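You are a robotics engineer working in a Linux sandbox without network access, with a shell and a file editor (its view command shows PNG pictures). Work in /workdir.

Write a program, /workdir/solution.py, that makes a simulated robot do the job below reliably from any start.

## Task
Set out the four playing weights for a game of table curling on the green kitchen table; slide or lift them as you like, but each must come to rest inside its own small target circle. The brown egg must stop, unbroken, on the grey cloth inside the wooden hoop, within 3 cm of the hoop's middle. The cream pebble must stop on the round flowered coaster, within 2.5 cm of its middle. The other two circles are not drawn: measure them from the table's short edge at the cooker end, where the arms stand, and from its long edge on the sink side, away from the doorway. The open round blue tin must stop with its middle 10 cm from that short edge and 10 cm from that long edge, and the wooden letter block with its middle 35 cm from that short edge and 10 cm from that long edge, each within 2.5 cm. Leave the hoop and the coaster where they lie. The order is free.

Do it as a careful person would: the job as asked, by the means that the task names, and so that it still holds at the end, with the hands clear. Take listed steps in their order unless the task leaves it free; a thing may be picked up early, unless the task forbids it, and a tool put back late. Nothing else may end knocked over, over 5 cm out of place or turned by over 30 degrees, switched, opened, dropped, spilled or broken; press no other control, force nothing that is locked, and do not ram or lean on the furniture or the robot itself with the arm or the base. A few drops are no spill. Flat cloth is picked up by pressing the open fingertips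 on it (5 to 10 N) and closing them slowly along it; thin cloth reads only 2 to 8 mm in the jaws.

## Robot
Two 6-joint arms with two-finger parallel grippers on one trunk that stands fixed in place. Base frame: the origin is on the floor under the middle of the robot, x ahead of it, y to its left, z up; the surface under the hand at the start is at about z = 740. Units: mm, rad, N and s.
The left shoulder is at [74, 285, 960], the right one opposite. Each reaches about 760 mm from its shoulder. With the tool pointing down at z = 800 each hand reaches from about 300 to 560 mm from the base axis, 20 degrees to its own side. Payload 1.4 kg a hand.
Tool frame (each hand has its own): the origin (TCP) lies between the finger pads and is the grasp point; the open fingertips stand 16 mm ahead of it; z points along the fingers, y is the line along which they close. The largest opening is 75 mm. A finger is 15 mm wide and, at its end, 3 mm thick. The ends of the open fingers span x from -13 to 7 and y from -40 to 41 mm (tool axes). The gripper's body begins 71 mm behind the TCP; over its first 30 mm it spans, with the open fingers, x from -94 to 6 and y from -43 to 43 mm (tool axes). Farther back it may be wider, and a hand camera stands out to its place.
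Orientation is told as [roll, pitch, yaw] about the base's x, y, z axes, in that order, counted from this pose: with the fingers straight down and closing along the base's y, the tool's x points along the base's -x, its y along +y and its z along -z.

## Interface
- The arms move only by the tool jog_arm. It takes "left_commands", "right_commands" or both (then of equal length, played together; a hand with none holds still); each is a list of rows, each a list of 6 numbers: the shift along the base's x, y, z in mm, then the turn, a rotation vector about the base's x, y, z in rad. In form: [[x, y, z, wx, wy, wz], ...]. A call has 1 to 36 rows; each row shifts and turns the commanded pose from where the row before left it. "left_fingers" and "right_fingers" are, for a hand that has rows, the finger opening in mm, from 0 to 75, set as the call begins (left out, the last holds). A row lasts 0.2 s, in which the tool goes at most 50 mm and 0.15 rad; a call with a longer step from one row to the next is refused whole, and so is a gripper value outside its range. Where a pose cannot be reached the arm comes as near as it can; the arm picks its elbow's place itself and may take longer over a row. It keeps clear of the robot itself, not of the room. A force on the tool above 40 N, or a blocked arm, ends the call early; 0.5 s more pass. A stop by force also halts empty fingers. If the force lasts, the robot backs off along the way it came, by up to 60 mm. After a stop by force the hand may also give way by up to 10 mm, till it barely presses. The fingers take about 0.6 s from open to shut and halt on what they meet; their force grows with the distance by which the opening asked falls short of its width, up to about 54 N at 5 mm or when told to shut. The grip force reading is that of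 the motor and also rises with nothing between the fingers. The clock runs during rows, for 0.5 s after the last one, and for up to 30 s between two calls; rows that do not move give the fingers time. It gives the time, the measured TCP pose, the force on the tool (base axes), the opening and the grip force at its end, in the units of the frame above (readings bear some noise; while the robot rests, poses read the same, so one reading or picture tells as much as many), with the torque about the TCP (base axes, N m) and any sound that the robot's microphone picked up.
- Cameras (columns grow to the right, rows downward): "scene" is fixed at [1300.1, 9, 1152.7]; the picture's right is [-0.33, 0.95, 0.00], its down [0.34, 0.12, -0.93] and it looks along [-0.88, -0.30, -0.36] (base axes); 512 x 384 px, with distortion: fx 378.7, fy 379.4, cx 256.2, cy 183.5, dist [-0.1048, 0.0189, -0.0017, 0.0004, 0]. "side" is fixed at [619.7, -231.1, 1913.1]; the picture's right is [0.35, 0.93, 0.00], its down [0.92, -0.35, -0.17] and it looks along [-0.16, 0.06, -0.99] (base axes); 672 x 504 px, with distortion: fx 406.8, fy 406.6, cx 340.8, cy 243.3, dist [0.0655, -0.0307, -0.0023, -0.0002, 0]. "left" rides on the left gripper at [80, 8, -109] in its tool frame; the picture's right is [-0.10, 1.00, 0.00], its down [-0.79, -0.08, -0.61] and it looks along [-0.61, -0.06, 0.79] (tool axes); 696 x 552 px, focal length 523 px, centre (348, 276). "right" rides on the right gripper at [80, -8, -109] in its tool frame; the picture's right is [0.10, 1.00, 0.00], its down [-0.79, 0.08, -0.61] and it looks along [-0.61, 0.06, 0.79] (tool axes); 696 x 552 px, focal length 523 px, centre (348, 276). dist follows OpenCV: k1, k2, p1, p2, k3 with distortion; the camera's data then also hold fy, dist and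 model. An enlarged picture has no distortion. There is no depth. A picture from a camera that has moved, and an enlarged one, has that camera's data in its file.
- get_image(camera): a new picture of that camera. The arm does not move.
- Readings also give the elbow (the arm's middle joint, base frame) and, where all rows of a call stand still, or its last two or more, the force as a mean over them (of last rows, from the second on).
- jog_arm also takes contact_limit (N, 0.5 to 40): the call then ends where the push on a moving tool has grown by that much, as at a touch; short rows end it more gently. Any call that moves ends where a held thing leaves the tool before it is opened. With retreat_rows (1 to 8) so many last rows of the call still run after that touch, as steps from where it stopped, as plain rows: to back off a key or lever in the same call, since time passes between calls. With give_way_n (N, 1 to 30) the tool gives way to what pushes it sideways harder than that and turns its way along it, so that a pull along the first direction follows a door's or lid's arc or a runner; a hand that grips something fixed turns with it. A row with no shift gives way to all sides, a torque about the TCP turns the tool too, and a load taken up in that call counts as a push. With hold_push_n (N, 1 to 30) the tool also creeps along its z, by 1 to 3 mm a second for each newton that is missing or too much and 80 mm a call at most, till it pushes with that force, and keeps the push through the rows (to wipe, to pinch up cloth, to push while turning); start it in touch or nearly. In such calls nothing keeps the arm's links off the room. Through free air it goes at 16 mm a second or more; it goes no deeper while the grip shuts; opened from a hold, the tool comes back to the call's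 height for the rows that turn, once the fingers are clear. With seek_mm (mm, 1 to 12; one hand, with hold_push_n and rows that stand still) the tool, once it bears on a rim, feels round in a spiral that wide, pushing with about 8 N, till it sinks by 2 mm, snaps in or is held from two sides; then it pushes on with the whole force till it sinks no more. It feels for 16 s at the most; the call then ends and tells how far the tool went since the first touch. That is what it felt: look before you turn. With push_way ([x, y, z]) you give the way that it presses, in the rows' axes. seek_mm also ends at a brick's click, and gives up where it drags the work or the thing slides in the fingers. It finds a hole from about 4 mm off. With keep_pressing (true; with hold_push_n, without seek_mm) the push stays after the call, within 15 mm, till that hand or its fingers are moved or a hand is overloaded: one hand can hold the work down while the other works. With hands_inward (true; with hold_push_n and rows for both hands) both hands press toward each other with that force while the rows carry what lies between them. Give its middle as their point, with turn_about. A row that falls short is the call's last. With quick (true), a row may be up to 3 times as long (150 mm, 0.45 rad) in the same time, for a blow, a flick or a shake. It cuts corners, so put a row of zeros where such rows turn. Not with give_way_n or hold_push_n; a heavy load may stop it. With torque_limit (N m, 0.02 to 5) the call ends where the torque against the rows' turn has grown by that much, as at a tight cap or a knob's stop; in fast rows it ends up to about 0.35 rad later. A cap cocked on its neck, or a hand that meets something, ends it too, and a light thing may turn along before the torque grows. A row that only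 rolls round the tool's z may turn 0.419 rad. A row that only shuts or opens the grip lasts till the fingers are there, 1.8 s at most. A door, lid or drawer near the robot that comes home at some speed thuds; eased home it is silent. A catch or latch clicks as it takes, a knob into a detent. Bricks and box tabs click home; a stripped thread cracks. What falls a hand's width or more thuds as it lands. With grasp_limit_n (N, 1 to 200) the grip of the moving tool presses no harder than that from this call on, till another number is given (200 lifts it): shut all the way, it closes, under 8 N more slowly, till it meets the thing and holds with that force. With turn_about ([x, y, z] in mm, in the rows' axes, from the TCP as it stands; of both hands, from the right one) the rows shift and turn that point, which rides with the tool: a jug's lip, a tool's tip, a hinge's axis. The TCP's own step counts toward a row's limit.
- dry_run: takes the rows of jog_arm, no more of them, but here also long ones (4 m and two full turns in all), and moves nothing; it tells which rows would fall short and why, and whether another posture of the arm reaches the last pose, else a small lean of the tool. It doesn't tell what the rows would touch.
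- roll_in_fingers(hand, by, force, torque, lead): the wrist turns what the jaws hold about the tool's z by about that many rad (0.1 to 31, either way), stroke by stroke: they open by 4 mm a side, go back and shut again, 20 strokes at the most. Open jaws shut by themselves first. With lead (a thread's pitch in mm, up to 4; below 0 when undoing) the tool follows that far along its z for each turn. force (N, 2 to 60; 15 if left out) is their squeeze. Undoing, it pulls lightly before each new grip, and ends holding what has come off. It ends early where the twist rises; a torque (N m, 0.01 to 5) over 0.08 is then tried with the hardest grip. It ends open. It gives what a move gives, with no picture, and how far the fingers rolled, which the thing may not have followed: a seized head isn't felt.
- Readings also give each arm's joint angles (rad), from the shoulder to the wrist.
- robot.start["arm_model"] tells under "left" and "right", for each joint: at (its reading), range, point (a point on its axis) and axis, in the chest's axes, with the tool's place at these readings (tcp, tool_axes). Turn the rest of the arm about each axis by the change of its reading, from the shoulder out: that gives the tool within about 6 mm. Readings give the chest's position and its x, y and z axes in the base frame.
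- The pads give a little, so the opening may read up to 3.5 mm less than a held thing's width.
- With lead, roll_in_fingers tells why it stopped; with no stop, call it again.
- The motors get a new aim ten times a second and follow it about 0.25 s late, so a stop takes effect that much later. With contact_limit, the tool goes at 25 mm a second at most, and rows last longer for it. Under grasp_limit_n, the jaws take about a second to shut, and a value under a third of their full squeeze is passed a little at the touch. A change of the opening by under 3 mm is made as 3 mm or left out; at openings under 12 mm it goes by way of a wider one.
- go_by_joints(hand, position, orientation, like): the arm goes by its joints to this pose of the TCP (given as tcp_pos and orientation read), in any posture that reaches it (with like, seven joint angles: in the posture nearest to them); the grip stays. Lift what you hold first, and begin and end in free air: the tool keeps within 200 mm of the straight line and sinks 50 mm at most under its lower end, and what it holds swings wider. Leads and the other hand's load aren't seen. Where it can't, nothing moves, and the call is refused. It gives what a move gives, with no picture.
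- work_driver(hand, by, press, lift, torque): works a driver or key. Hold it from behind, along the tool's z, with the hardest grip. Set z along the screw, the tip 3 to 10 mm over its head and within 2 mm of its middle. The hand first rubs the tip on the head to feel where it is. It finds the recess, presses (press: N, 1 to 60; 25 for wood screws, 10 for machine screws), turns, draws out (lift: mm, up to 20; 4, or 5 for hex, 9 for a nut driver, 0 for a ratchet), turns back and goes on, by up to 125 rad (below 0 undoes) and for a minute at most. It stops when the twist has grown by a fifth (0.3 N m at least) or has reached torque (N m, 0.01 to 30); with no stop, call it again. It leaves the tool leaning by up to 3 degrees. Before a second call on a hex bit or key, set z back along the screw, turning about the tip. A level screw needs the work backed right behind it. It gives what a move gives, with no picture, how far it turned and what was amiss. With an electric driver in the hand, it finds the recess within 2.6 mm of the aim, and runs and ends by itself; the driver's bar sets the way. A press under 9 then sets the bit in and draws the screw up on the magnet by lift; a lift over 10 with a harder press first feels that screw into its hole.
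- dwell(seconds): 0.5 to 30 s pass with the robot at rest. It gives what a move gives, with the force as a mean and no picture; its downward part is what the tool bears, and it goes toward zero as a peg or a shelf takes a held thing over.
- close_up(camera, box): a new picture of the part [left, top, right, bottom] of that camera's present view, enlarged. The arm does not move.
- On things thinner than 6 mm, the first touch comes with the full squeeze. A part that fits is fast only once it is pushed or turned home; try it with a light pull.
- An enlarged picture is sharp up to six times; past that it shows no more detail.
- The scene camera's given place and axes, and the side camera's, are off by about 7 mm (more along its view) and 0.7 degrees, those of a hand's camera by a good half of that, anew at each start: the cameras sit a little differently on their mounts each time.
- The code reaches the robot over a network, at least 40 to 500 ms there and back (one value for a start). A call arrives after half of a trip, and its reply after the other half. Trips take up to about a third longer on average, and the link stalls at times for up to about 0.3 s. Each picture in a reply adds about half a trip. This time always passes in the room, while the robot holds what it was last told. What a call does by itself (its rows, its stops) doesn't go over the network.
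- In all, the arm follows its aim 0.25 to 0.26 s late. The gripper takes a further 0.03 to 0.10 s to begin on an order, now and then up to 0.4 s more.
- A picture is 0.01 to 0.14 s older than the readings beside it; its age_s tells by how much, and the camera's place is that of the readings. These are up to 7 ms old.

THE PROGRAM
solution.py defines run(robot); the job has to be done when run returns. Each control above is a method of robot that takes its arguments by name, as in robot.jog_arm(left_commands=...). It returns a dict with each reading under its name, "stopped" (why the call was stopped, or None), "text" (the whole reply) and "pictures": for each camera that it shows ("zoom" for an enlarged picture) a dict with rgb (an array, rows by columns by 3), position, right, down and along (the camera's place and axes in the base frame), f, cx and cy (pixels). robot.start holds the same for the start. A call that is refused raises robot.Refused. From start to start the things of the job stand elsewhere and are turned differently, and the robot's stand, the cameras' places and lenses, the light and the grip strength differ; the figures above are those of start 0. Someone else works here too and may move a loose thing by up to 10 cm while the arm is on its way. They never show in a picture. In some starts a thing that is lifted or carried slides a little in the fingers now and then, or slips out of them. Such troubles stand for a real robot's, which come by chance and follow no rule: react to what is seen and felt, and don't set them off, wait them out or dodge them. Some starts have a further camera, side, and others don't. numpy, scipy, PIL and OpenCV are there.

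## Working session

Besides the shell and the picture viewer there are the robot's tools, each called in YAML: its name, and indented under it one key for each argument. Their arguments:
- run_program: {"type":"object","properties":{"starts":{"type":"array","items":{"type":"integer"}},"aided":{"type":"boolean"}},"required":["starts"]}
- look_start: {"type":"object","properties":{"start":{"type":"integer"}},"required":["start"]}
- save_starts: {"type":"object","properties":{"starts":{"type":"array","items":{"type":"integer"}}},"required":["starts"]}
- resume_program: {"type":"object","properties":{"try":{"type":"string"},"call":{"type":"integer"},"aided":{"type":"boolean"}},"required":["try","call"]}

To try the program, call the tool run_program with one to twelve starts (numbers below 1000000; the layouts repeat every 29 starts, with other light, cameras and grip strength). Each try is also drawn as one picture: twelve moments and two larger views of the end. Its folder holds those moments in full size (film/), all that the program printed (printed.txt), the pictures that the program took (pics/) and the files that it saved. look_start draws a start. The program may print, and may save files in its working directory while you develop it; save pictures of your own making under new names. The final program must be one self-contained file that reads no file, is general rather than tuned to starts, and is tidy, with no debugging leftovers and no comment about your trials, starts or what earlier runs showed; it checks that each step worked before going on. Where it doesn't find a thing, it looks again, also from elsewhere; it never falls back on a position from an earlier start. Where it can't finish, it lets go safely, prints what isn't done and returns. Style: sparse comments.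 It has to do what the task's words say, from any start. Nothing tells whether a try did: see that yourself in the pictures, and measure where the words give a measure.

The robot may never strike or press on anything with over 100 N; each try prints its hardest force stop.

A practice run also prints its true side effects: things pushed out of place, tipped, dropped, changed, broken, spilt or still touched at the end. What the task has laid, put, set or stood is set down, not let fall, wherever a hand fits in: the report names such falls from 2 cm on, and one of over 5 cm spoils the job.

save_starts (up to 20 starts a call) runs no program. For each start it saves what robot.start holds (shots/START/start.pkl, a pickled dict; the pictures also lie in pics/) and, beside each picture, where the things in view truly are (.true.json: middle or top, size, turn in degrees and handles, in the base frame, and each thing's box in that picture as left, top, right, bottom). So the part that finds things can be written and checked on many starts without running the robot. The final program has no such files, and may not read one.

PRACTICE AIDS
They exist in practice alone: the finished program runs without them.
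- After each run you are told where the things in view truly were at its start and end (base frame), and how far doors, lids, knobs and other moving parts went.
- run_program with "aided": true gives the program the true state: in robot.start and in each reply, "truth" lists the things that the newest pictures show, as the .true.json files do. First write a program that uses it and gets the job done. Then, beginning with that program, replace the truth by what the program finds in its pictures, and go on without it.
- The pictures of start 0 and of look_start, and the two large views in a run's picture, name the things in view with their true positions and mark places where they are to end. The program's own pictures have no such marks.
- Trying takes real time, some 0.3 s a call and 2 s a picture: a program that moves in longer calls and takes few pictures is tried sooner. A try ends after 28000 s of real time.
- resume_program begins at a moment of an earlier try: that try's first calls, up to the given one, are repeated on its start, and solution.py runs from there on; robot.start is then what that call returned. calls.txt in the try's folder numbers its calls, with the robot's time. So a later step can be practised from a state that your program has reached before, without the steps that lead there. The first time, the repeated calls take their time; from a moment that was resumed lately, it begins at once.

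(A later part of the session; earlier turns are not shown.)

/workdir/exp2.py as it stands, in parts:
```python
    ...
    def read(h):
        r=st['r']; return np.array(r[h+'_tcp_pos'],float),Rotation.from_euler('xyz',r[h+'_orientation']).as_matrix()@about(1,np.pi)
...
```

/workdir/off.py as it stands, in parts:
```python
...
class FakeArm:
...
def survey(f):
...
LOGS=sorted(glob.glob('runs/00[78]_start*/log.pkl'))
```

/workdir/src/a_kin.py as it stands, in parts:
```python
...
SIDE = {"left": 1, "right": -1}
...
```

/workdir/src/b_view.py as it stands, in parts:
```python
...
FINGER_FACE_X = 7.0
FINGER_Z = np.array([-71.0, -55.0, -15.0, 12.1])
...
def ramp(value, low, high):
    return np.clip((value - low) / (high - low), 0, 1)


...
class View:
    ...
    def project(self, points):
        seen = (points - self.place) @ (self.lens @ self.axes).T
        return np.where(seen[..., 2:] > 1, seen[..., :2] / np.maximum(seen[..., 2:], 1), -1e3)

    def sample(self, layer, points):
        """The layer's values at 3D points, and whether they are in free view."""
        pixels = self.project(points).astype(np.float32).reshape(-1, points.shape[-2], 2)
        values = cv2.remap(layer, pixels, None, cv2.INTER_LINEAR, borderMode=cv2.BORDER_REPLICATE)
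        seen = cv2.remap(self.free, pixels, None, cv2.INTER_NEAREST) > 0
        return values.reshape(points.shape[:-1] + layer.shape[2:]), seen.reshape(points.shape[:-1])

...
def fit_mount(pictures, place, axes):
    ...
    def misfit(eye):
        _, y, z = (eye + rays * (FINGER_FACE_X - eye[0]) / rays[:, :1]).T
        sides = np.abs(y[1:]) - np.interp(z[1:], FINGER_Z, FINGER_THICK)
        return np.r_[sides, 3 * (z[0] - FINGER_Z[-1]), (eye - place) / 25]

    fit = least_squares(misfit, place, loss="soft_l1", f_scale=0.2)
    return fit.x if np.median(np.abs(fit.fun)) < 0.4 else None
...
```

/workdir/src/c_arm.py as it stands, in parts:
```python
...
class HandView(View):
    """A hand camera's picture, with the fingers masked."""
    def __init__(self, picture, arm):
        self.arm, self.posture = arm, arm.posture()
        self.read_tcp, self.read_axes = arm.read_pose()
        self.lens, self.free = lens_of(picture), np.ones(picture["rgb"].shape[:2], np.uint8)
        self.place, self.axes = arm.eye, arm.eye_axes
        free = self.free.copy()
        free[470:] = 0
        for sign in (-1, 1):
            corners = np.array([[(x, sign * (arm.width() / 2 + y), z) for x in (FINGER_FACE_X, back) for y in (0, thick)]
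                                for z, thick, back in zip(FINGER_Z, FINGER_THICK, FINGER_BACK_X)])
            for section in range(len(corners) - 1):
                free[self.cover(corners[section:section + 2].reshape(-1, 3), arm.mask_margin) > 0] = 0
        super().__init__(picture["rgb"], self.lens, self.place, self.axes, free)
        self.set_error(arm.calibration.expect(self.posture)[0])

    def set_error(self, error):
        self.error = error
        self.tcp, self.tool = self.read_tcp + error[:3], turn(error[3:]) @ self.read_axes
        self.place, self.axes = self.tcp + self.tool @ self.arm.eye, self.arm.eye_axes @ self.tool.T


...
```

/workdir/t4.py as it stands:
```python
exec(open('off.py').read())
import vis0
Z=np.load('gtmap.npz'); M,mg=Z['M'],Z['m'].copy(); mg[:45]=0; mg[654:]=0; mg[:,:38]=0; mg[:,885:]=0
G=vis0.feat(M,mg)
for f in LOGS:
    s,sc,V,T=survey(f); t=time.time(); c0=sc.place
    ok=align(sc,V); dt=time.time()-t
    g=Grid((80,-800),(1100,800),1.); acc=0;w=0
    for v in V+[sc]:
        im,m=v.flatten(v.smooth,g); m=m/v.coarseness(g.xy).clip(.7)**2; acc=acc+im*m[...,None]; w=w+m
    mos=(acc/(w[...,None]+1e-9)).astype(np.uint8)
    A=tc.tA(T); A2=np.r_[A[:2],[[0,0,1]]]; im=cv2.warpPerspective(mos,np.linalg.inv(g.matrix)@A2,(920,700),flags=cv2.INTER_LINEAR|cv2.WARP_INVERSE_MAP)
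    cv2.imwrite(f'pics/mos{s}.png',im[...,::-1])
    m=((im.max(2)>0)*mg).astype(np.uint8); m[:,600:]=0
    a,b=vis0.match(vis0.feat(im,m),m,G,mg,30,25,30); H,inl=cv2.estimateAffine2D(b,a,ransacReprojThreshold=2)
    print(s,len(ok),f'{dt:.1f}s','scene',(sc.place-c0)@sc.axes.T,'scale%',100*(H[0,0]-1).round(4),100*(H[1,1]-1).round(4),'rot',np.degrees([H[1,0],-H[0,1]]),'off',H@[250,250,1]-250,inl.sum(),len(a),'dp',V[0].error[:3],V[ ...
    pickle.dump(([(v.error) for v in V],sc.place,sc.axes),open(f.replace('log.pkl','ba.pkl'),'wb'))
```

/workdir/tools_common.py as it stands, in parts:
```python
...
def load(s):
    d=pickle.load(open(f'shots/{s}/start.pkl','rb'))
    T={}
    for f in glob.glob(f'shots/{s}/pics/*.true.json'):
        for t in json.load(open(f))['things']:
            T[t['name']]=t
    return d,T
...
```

View /workdir/pics/a.png

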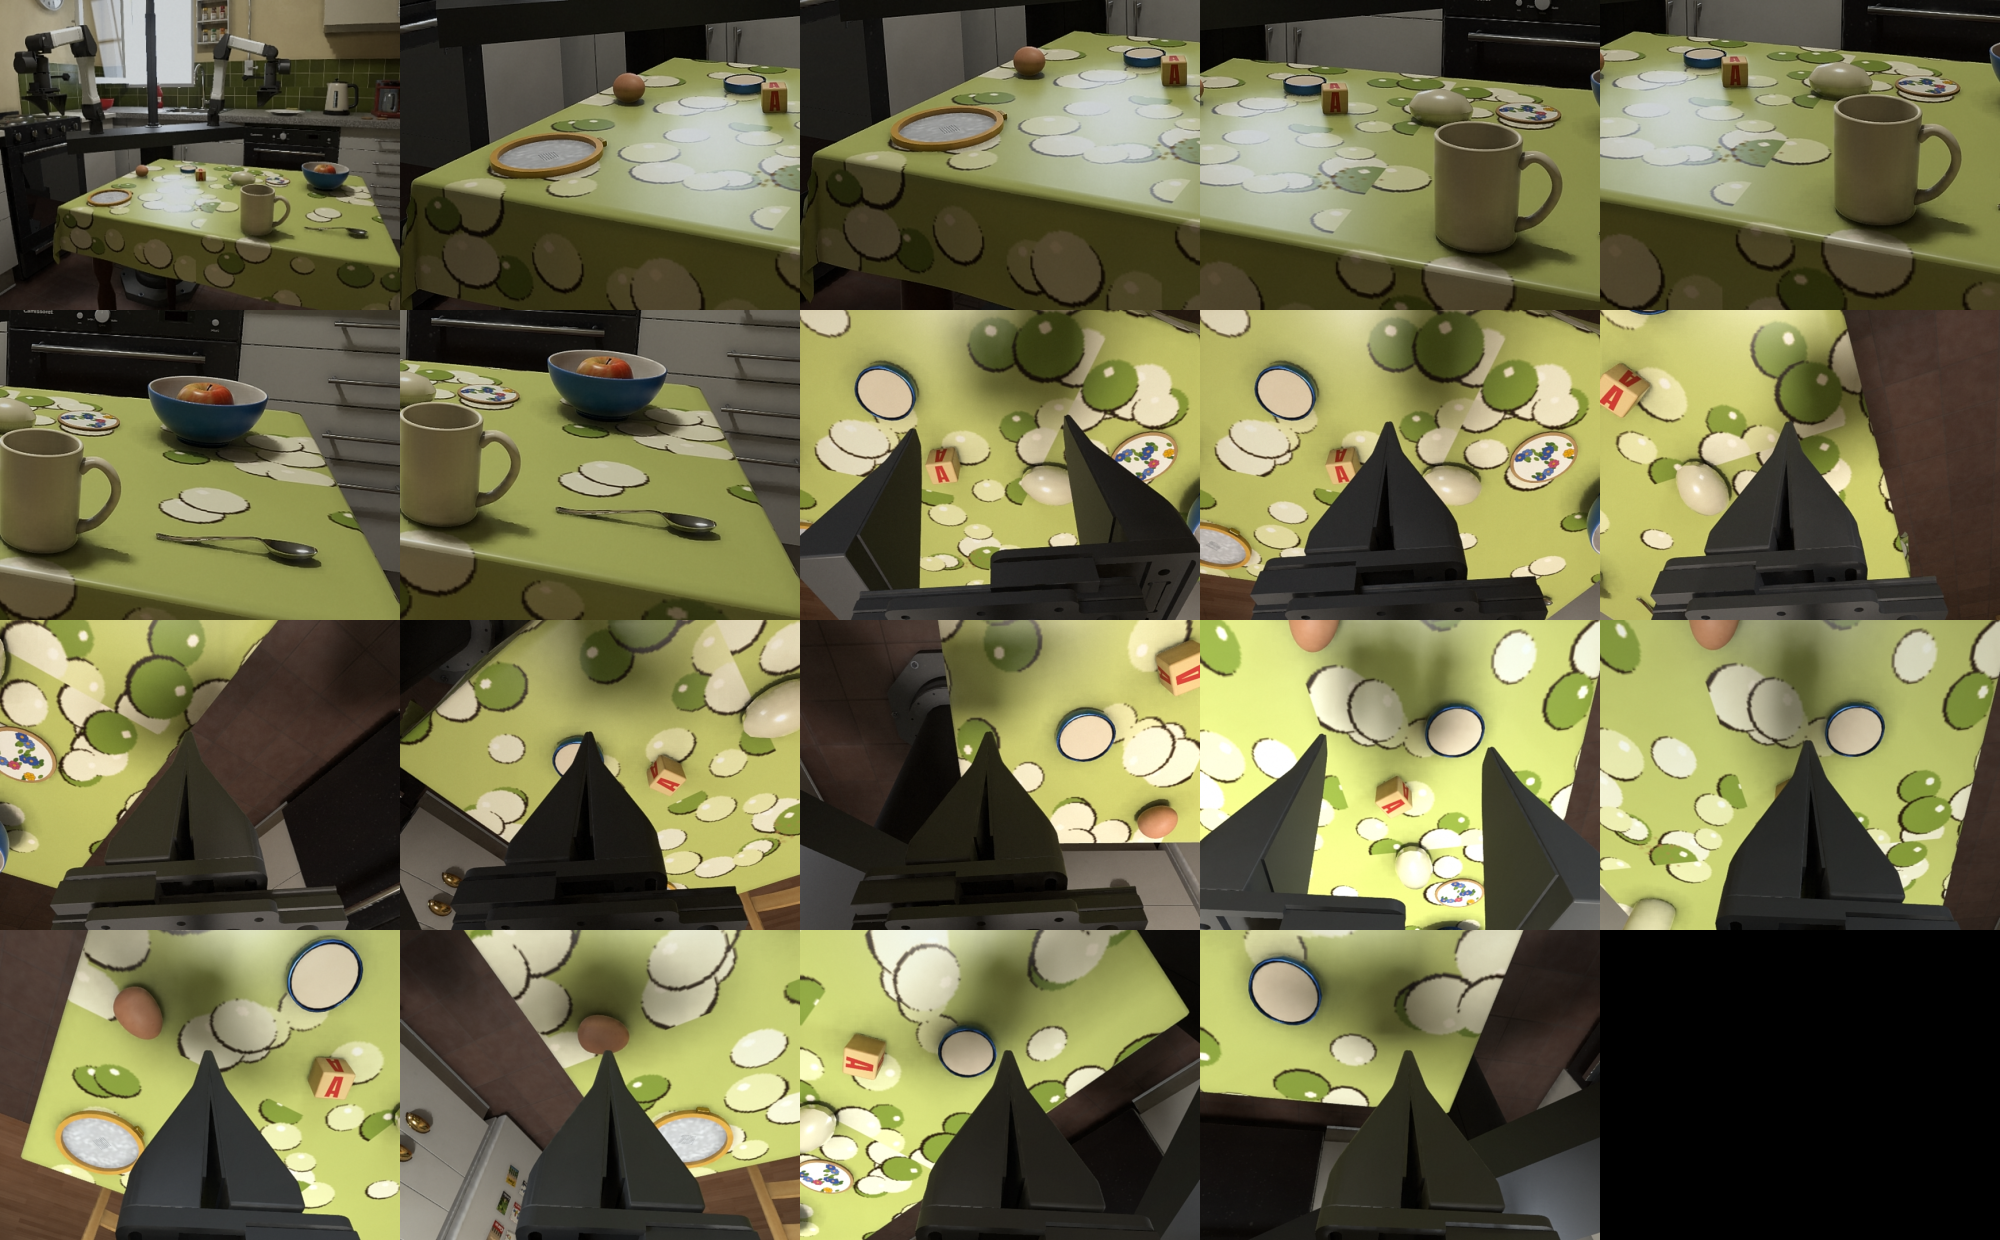

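```bash
cd /workdir && cat > t5.py <<'E'
exec(open('off.py').read())
for f in LOGS:
    st,L=pickle.load(open(f,'rb'))
    for h in SIDE:
        E=[e for e in L if e[0]==h]
        b=np.max([e[1]['rgb'][...,1] for e in E[1:]],axis=0).astype(np.float32)
        level = (np.median(b[300:420, 320:380]) + np.median(b[150:200, 280:420])) / 2
        labels, _ = ndimage.label(b[:440] < level)
        fingers = labels == np.bincount(labels[330:400, 310:390].ravel(), minlength=2)[1:].argmax() + 1
        a=FakeArm(h,E)
        print(f[5:18],h,level,fingers.any(1).argmax(),a.eye0,a.eye,[int(np.median(e[1]['rgb'][:200,:,1])) for e in E])
        if a.eye is None: cv2.imwrite('pics/a.png',np.hstack([b,np.pad(fingers*255,((0,112),(0,0)))]))
E
python t5.py
```

```text
007_start8/lo left 180.0 201 [  80.3    7.  -108.9] [  76.6    2.4 -109.9] [241, 252, 254, 241, 254, 254]
007_start8/lo right 160.0 217 [  80.8   -7.2 -109.8] [  81.4   -7.5 -110.8] [199, 221, 204, 203, 193, 205]
008_start0/lo left 133.0 200 [  80.3    7.7 -109.1] [  74.5    5.7 -107.7] [161, 183, 173, 170, 187, 161]
008_start0/lo right 169.0 217 [  80.5   -7.3 -109.7] [  84.5   -4.6 -115.7] [238, 244, 225, 235, 244, 201]
008_start12/l left 143.5 205 [  79.9    7.1 -108.5] [  83.     6.6 -120.3] [206, 201, 166, 200, 196, 162]
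008_start12/l right 108.0 198 [  80.6   -7.1 -109.5] [  74.5   -9.  -109.3] [175, 178, 162, 144, 160, 181]
008_start13/l left 98.5 210 [  79.2    6.4 -107.4] [  84.3    9.5 -120.1] [174, 172, 159, 162, 153, 143]
008_start13/l right 127.5 220 [  80.6   -6.9 -109.8] [  85.5   -7.3 -115.9] [195, 191, 189, 181, 176, 153]
008_start14/l left 116.0 209 [  80.1    7.3 -108.8] [  82.5    7.6 -116.5] [153, 176, 151, 162, 184, 123]
008_start14/l right 115.0 219 [  80.4   -7.  -109.7] [  79.7   -4.5 -106. ] [205, 197, 175, 209, 212, 163]
008_start17/l left 110.0 223 [  79.     7.6 -108.1] [  89.2    4.1 -120. ] [168, 176, 177, 145, 162, 170]
008_start17/l right 112.0 207 [  80.    -7.4 -109.3] [  75.3  -10.8 -107.1] [142, 145, 157, 157, 152, 136]
008_start18/l left 181.0 212 [  80.6    7.1 -108.7] [  77.     4.6 -105.7] [172, 205, 209, 198, 241, 208]
008_start18/l right 145.5 219 [  80.5   -6.8 -110.1] [  82.4   -7.6 -111.6] [224, 219, 215, 204, 209, 218]
008_start2/lo left 134.0 215 [  80.1    6.8 -108.7] [  81.     5.3 -110.8] [204, 204, 202, 213, 172, 203]
008_start2/lo right 140.75 220 [  80.5   -7.  -109.8] [  77.    -3.8 -101.6] [166, 161, 193, 198, 188, 174]
008_start3/lo left 126.5 214 [  80.3    7.  -108.8] [  80.2    8.1 -110.4] [166, 196, 176, 176, 167, 164]
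008_start3/lo right 152.5 220 [  80.5   -7.  -109.9] [  85.4   -5.6 -115.4] [208, 221, 204, 210, 205, 193]
008_start4/lo left 132.5 206 [  80.5    7.  -108.8] [  78.6    7.7 -111.9] [162, 175, 161, 151, 183, 160]
008_start4/lo right 132.5 209 [  80.5   -7.3 -109.7] [  77.8  -10.7 -109.4] [240, 216, 210, 180, 201, 174]
008_start5/lo left 125.5 218 [  80.     7.1 -109. ] [  82.2    3.7 -112. ] [176, 176, 156, 185, 178, 161]
008_start5/lo right 127.5 230 [  80.5   -6.9 -109.9] [  81.5  -10.2 -104.7] [211, 199, 194, 197, 164, 161]
008_start7/lo left 134.5 214 [  80.4    7.1 -108.9] [  76.6    6.7 -104.2] [185, 211, 200, 167, 168, 158]
008_start7/lo right 142.5 206 [  80.7   -6.9 -109.9] [  74.8   -8.3 -105.8] [166, 161, 181, 165, 190, 165]
008_start9/lo left 117.5 198 [  80.7    7.5 -108.6] None [169, 179, 121, 103, 138, 105]
008_start9/lo right 95.0 214 [  80.6   -7.5 -110. ] [  76.1  -10.7 -104. ] [199, 173, 159, 150, 168, 139][ WARN:0@0.707] global loadsave.cpp:1063 imwrite_ Unsupported depth image for selected encoder is fallbacked to CV_8U.
```

View /workdir/pics/a.png

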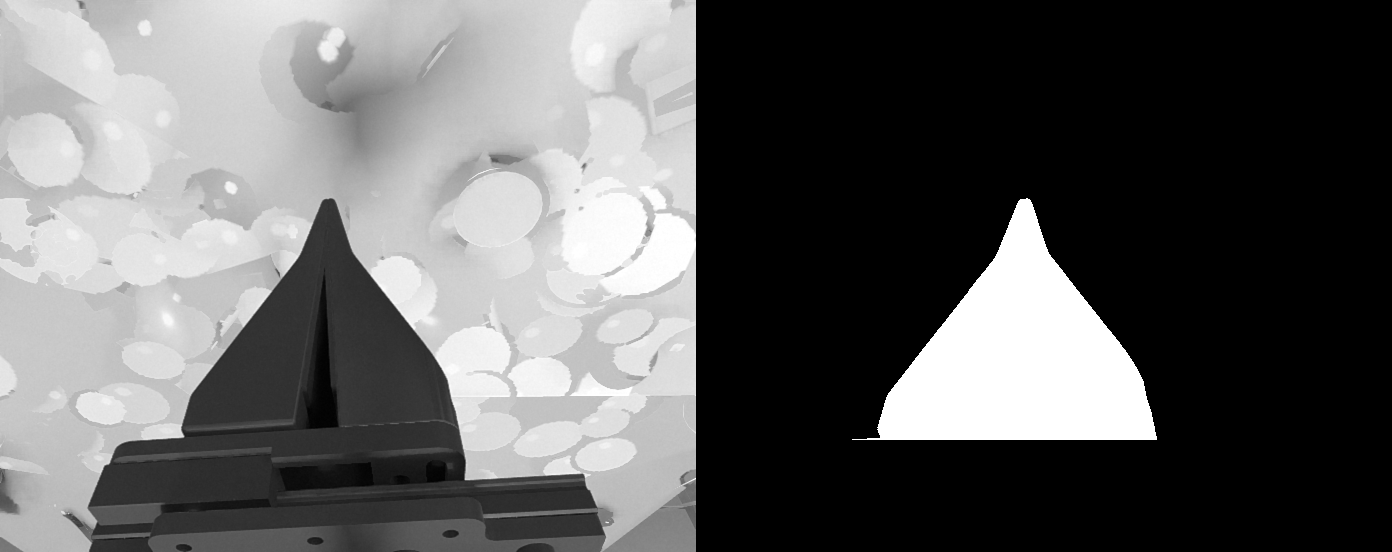

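```bash
cd /workdir && cat > t5.py <<'E'
exec(open('off.py').read())
ls=least_squares
def least_squares(*a,**k):
    r=ls(*a,**k); print(r.x,np.round(np.median(np.abs(r.fun))*10,1),end=' ')
    if np.median(np.abs(r.fun))>.3: print(r.fun*10)
    return r
for f in LOGS:
    st,L=pickle.load(open(f,'rb'))
    for h in SIDE:
        E=[e for e in L if e[0]==h]
        a=FakeArm(h,E); print(f[5:18],h,E[1][2][h+'_grip_width'],E[1][1]['f'],E[1][1]['cx'],E[1][1]['cy'])
E
python t5.py
```

```text
[  76.6    2.4 -109.9] 0.7 007_start8/lo left 0.0 523.4 348.0 276.0
[  81.4   -7.5 -110.8] 1.8 007_start8/lo right 0.0 523.4 348.0 276.0
[  74.5    5.7 -107.7] 0.7 008_start0/lo left 0.0 523.4 348.0 276.0
[  84.5   -4.6 -115.7] 0.6 008_start0/lo right 0.0 523.4 348.0 276.0
[  83.     6.6 -120.3] 0.7 008_start12/l left 0.0 523.4 348.0 276.0
[  74.5   -9.  -109.3] 0.5 008_start12/l right 0.0 523.4 348.0 276.0
[  84.3    9.5 -120.1] 0.9 008_start13/l left 0.0 523.4 348.0 276.0
[  85.5   -7.3 -115.9] 0.8 008_start13/l right 0.0 523.4 348.0 276.0
[  82.5    7.6 -116.5] 0.7 008_start14/l left 0.0 523.4 348.0 276.0
[  79.7   -4.5 -106. ] 1.2 008_start14/l right 0.0 523.4 348.0 276.0
[  89.2    4.1 -120. ] 0.8 008_start17/l left 0.0 523.4 348.0 276.0
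[  75.3  -10.8 -107.1] 1.1 008_start17/l right 0.0 523.4 348.0 276.0
[  77.     4.6 -105.7] 0.6 008_start18/l left 0.0 523.4 348.0 276.0
[  82.4   -7.6 -111.6] 0.8 008_start18/l right 0.0 523.4 348.0 276.0
[  81.     5.3 -110.8] 1.1 008_start2/lo left 0.0 523.4 348.0 276.0
[  77.    -3.8 -101.6] 0.8 008_start2/lo right 0.0 523.4 348.0 276.0
[  80.2    8.1 -110.4] 0.8 008_start3/lo left 0.0 523.4 348.0 276.0
[  85.4   -5.6 -115.4] 1.2 008_start3/lo right 0.0 523.4 348.0 276.0
[  78.6    7.7 -111.9] 0.8 008_start4/lo left 0.0 523.4 348.0 276.0
[  77.8  -10.7 -109.4] 0.6 008_start4/lo right 0.0 523.4 348.0 276.0
[  82.2    3.7 -112. ] 0.7 008_start5/lo left 0.0 523.4 348.0 276.0
[  81.5  -10.2 -104.7] 0.7 008_start5/lo right 0.0 523.4 348.0 276.0
[  76.6    6.7 -104.2] 0.7 008_start7/lo left 0.0 523.4 348.0 276.0
[  74.8   -8.3 -105.8] 0.5 008_start7/lo right 0.0 523.4 348.0 276.0
[18.7  2.  -6.3] 5.0 [-11.7 -10.9 -10.6  -9.9  -9.2  -8.9  -8.2  -8.1  -8.   -7.8  -8.1  -7.9  -7.8  -7.7  -7.5  -6.6  -6.   -5.5  -5.   -4.1  -3.7  -3.2  -3.1  -2.2  -1.8  -1.3  -0.9  -0.5
  -0.1   0.4   1.1   1.5   1.9   2.3   2.7   3.4   3.8   4.1   4.5   4.8   5.2 -13.1 -12.6 -12.1 -11.2 -10.7 -10.3  -9.8  -9.5  -9.6  -9.7  -9.5  -9.6  -9.3  -9.   -8.
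  -7.4  -6.8  -6.2  -5.6  -5.1  -4.5  -4.   -3.1  -2.6  -2.1  -1.6  -1.1  -0.3   0.2   0.6   1.1   1.5   2.3   2.7   3.1   3.5   3.9   4.3   4.7   4.8   5.1  80.1 -24.8
  -2.2  40.9]
008_start9/lo left 0.0 523.4 348.0 276.0
[  76.1  -10.7 -104. ] 0.5 008_start9/lo right 0.0 523.4 348.0 276.0
```

```bash
cd /workdir && python - <<'E'
s=open('src/b_view.py').read()
s=s.replace("""        return np.r_[sides, 3 * (z[0] - FINGER_Z[-1]), (eye - place) / 25]

    fit = least_squares(misfit, place, loss="soft_l1", f_scale=0.2)""","""        return np.r_[np.r_[sides, 3 * (z[0] - FINGER_Z[-1])] * place[0] / eye[0], (eye - place) / 25]

    fit = least_squares(misfit, place, bounds=(place - 30, place + 30), loss="soft_l1", f_scale=0.2)""")
open('src/b_view.py','w').write(s)
s=open('src/c_arm.py').read()
s=s.replace("""        free[470:] = 0
""","""        free[int(self.project(np.array([(FINGER_FACE_X, y, -64.0) for y in (-40, 40)]))[:, 1].min()):] = 0
""")
open('src/c_arm.py','w').write(s)
E
python t5.py | tail -3; cat > t6.py <<'E'
exec(open('off.py').read())
out=[]
for f in LOGS[::2]:
    st,L=pickle.load(open(f,'rb'))
    for h in SIDE:
        E=[e for e in L if e[0]==h]; a=FakeArm(h,E)
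        for e in E[:2]:
            a.r=e[2]; v=HandView(e[1],a); im=v.rgb.copy(); im[...,0][v.free==0]+=90; im[...,2][v.free==0]//=2
            out.append(cv2.resize(im,(300,238),interpolation=cv2.INTER_AREA))
cv2.imwrite('pics/a.png',np.vstack([np.hstack(out[i:i+7]) for i in range(0,28,7)])[...,::-1])
E
python t6.py; sed -i 's/^for f in LOGS:/for f in (sys.argv[1:] or LOGS):/' t4.py; python t4.py runs/008_start9/log.pkl
```

```text
[  74.8   -8.3 -105.8] 0.6 008_start7/lo right 0.0 523.4 348.0 276.0
[  79.4   12.6 -118.6] 0.8 008_start9/lo left 0.0 523.4 348.0 276.0
[  76.1  -10.7 -104.1] 0.6 008_start9/lo right 0.0 523.4 348.0 276.0
9 10 14.4s scene [-4.1  1.7  6.4] scale% 0.64 0.62 rot [0.3 0.3] off [-4.6 -1.2] 212 226 dp [-4.4  1.4  1. ] [-5.  -9.5  1.5]
```

View /workdir/pics/a.png

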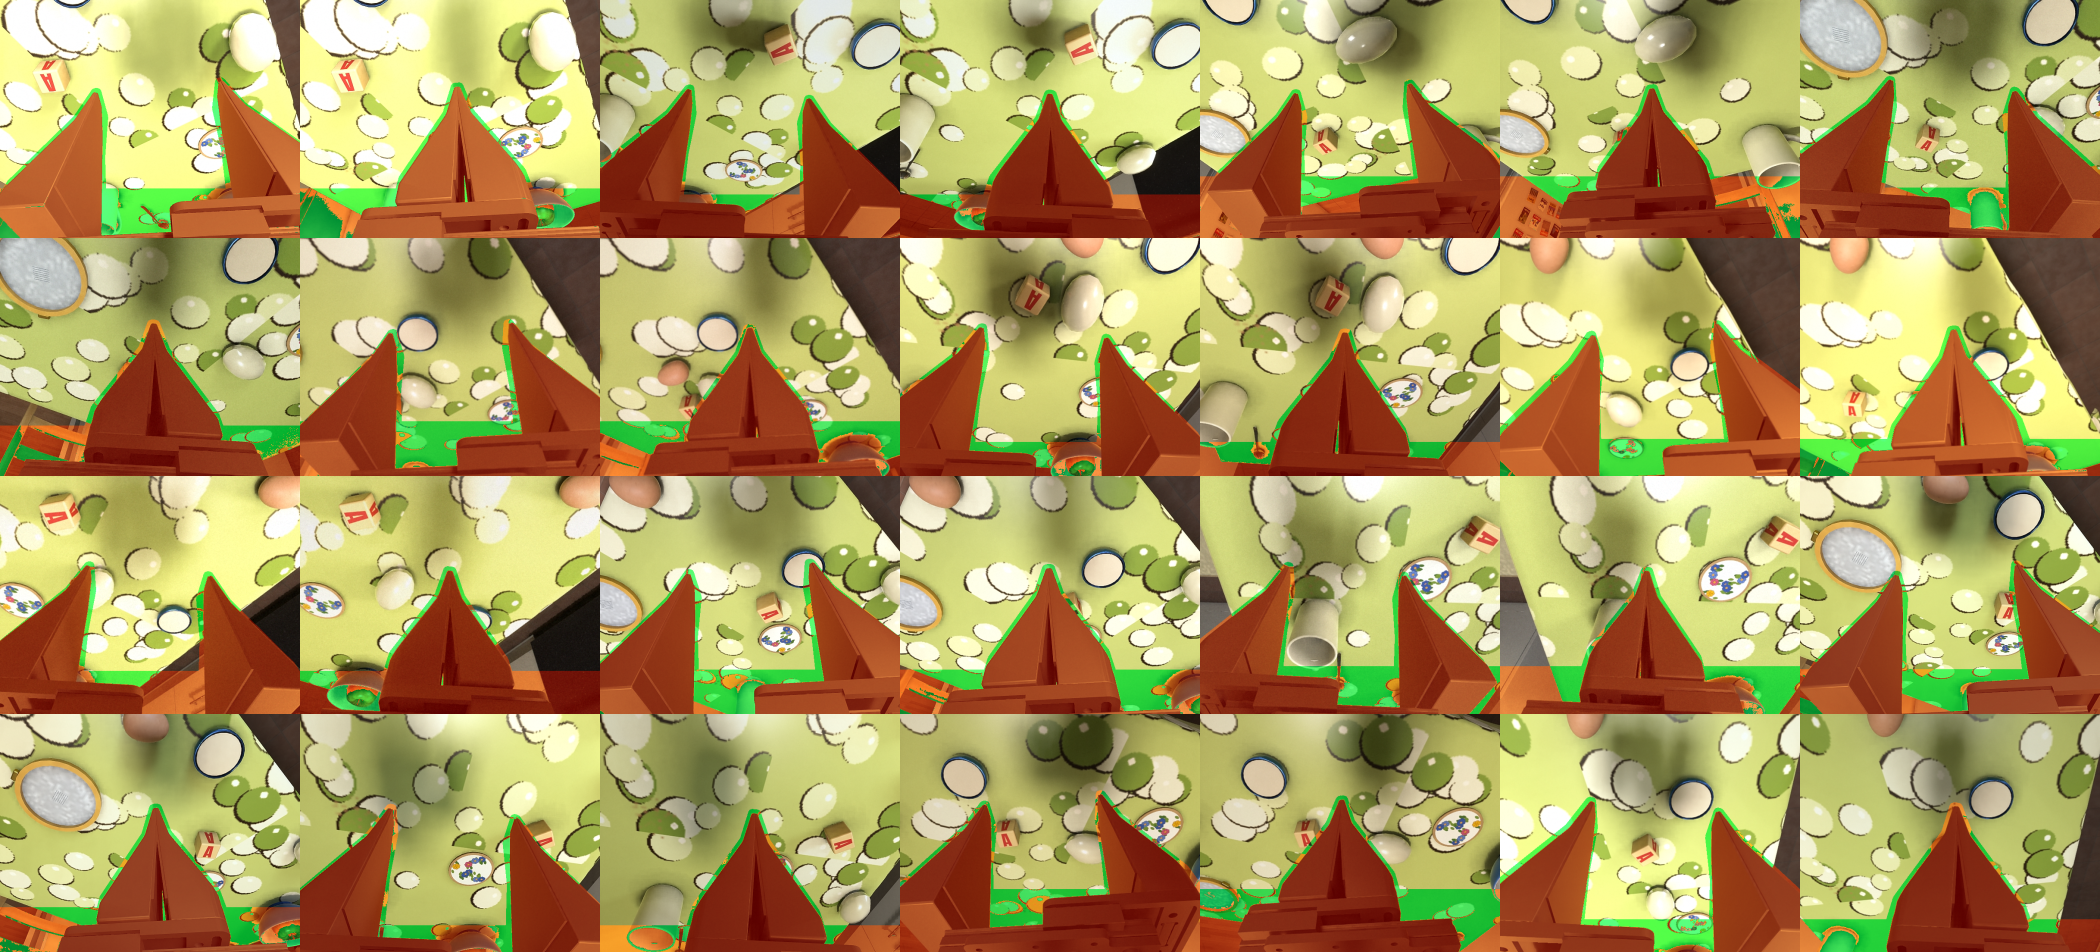

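```bash
cd /workdir && cat >> off.py <<'E'
def solved(f):
    s,sc,V,T=survey(f); er,sc.place,sc.axes=pickle.load(open(f.replace('log.pkl','ba.pkl'),'rb'))
    for v,e in zip(V,er): v.set_error(e)
    return s,sc,V,T
def tpos(t): return np.array(t.get('centre',t.get('top')),float)
E
cat > t7.py <<'E'
exec(open('off.py').read())
names=['egg','pebble','alphabet block','tin of silver polish','cork coaster','darning hoop']
for name in sys.argv[1:]:
  rows=[]
  for f in LOGS:
    s,sc,V,T=solved(f); p=tpos(T[names[int(name)]]); row=[]
    cand=[v for v in [sc]+V if v.sample(v.light,p+np.array([[0,0,0],[25,0,0],[-25,0,0],[0,25,0],[0,-25,0.]]))[1].all()]
    for v in (cand*2)[:1]+[max(cand,key=lambda v:np.median(v.rgb[:200]))]:
        c=v.project(p); r=70*v.lens[0,0]/((p-v.place)@v.axes[2]); M=np.array([[2*r/120,0,c[0]-r],[0,2*r/120,c[1]-r]])
        cut=lambda im: cv2.warpAffine(im,M,(120,120),flags=cv2.INTER_LINEAR|cv2.WARP_INVERSE_MAP)
        g=lambda a,lo,hi: cv2.applyColorMap((255*ramp(cut(a),lo,hi)).astype(np.uint8),cv2.COLORMAP_JET)[...,::-1]
        row+=[cut(v.rgb),g(v.warm,-.1,.5),g(v.pale,-.3,.7),g(v.blue,-.5,.7)]
    rows.append(np.hstack(row))
  rows.append(rows[0]*0)
  cv2.imwrite(f'pics/l{name}.png',np.hstack([np.vstack(rows[:7]),np.vstack(rows[7:])])[...,::-1])
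E
python t7.py 0 1 2 4
```

```text
(no output)
```

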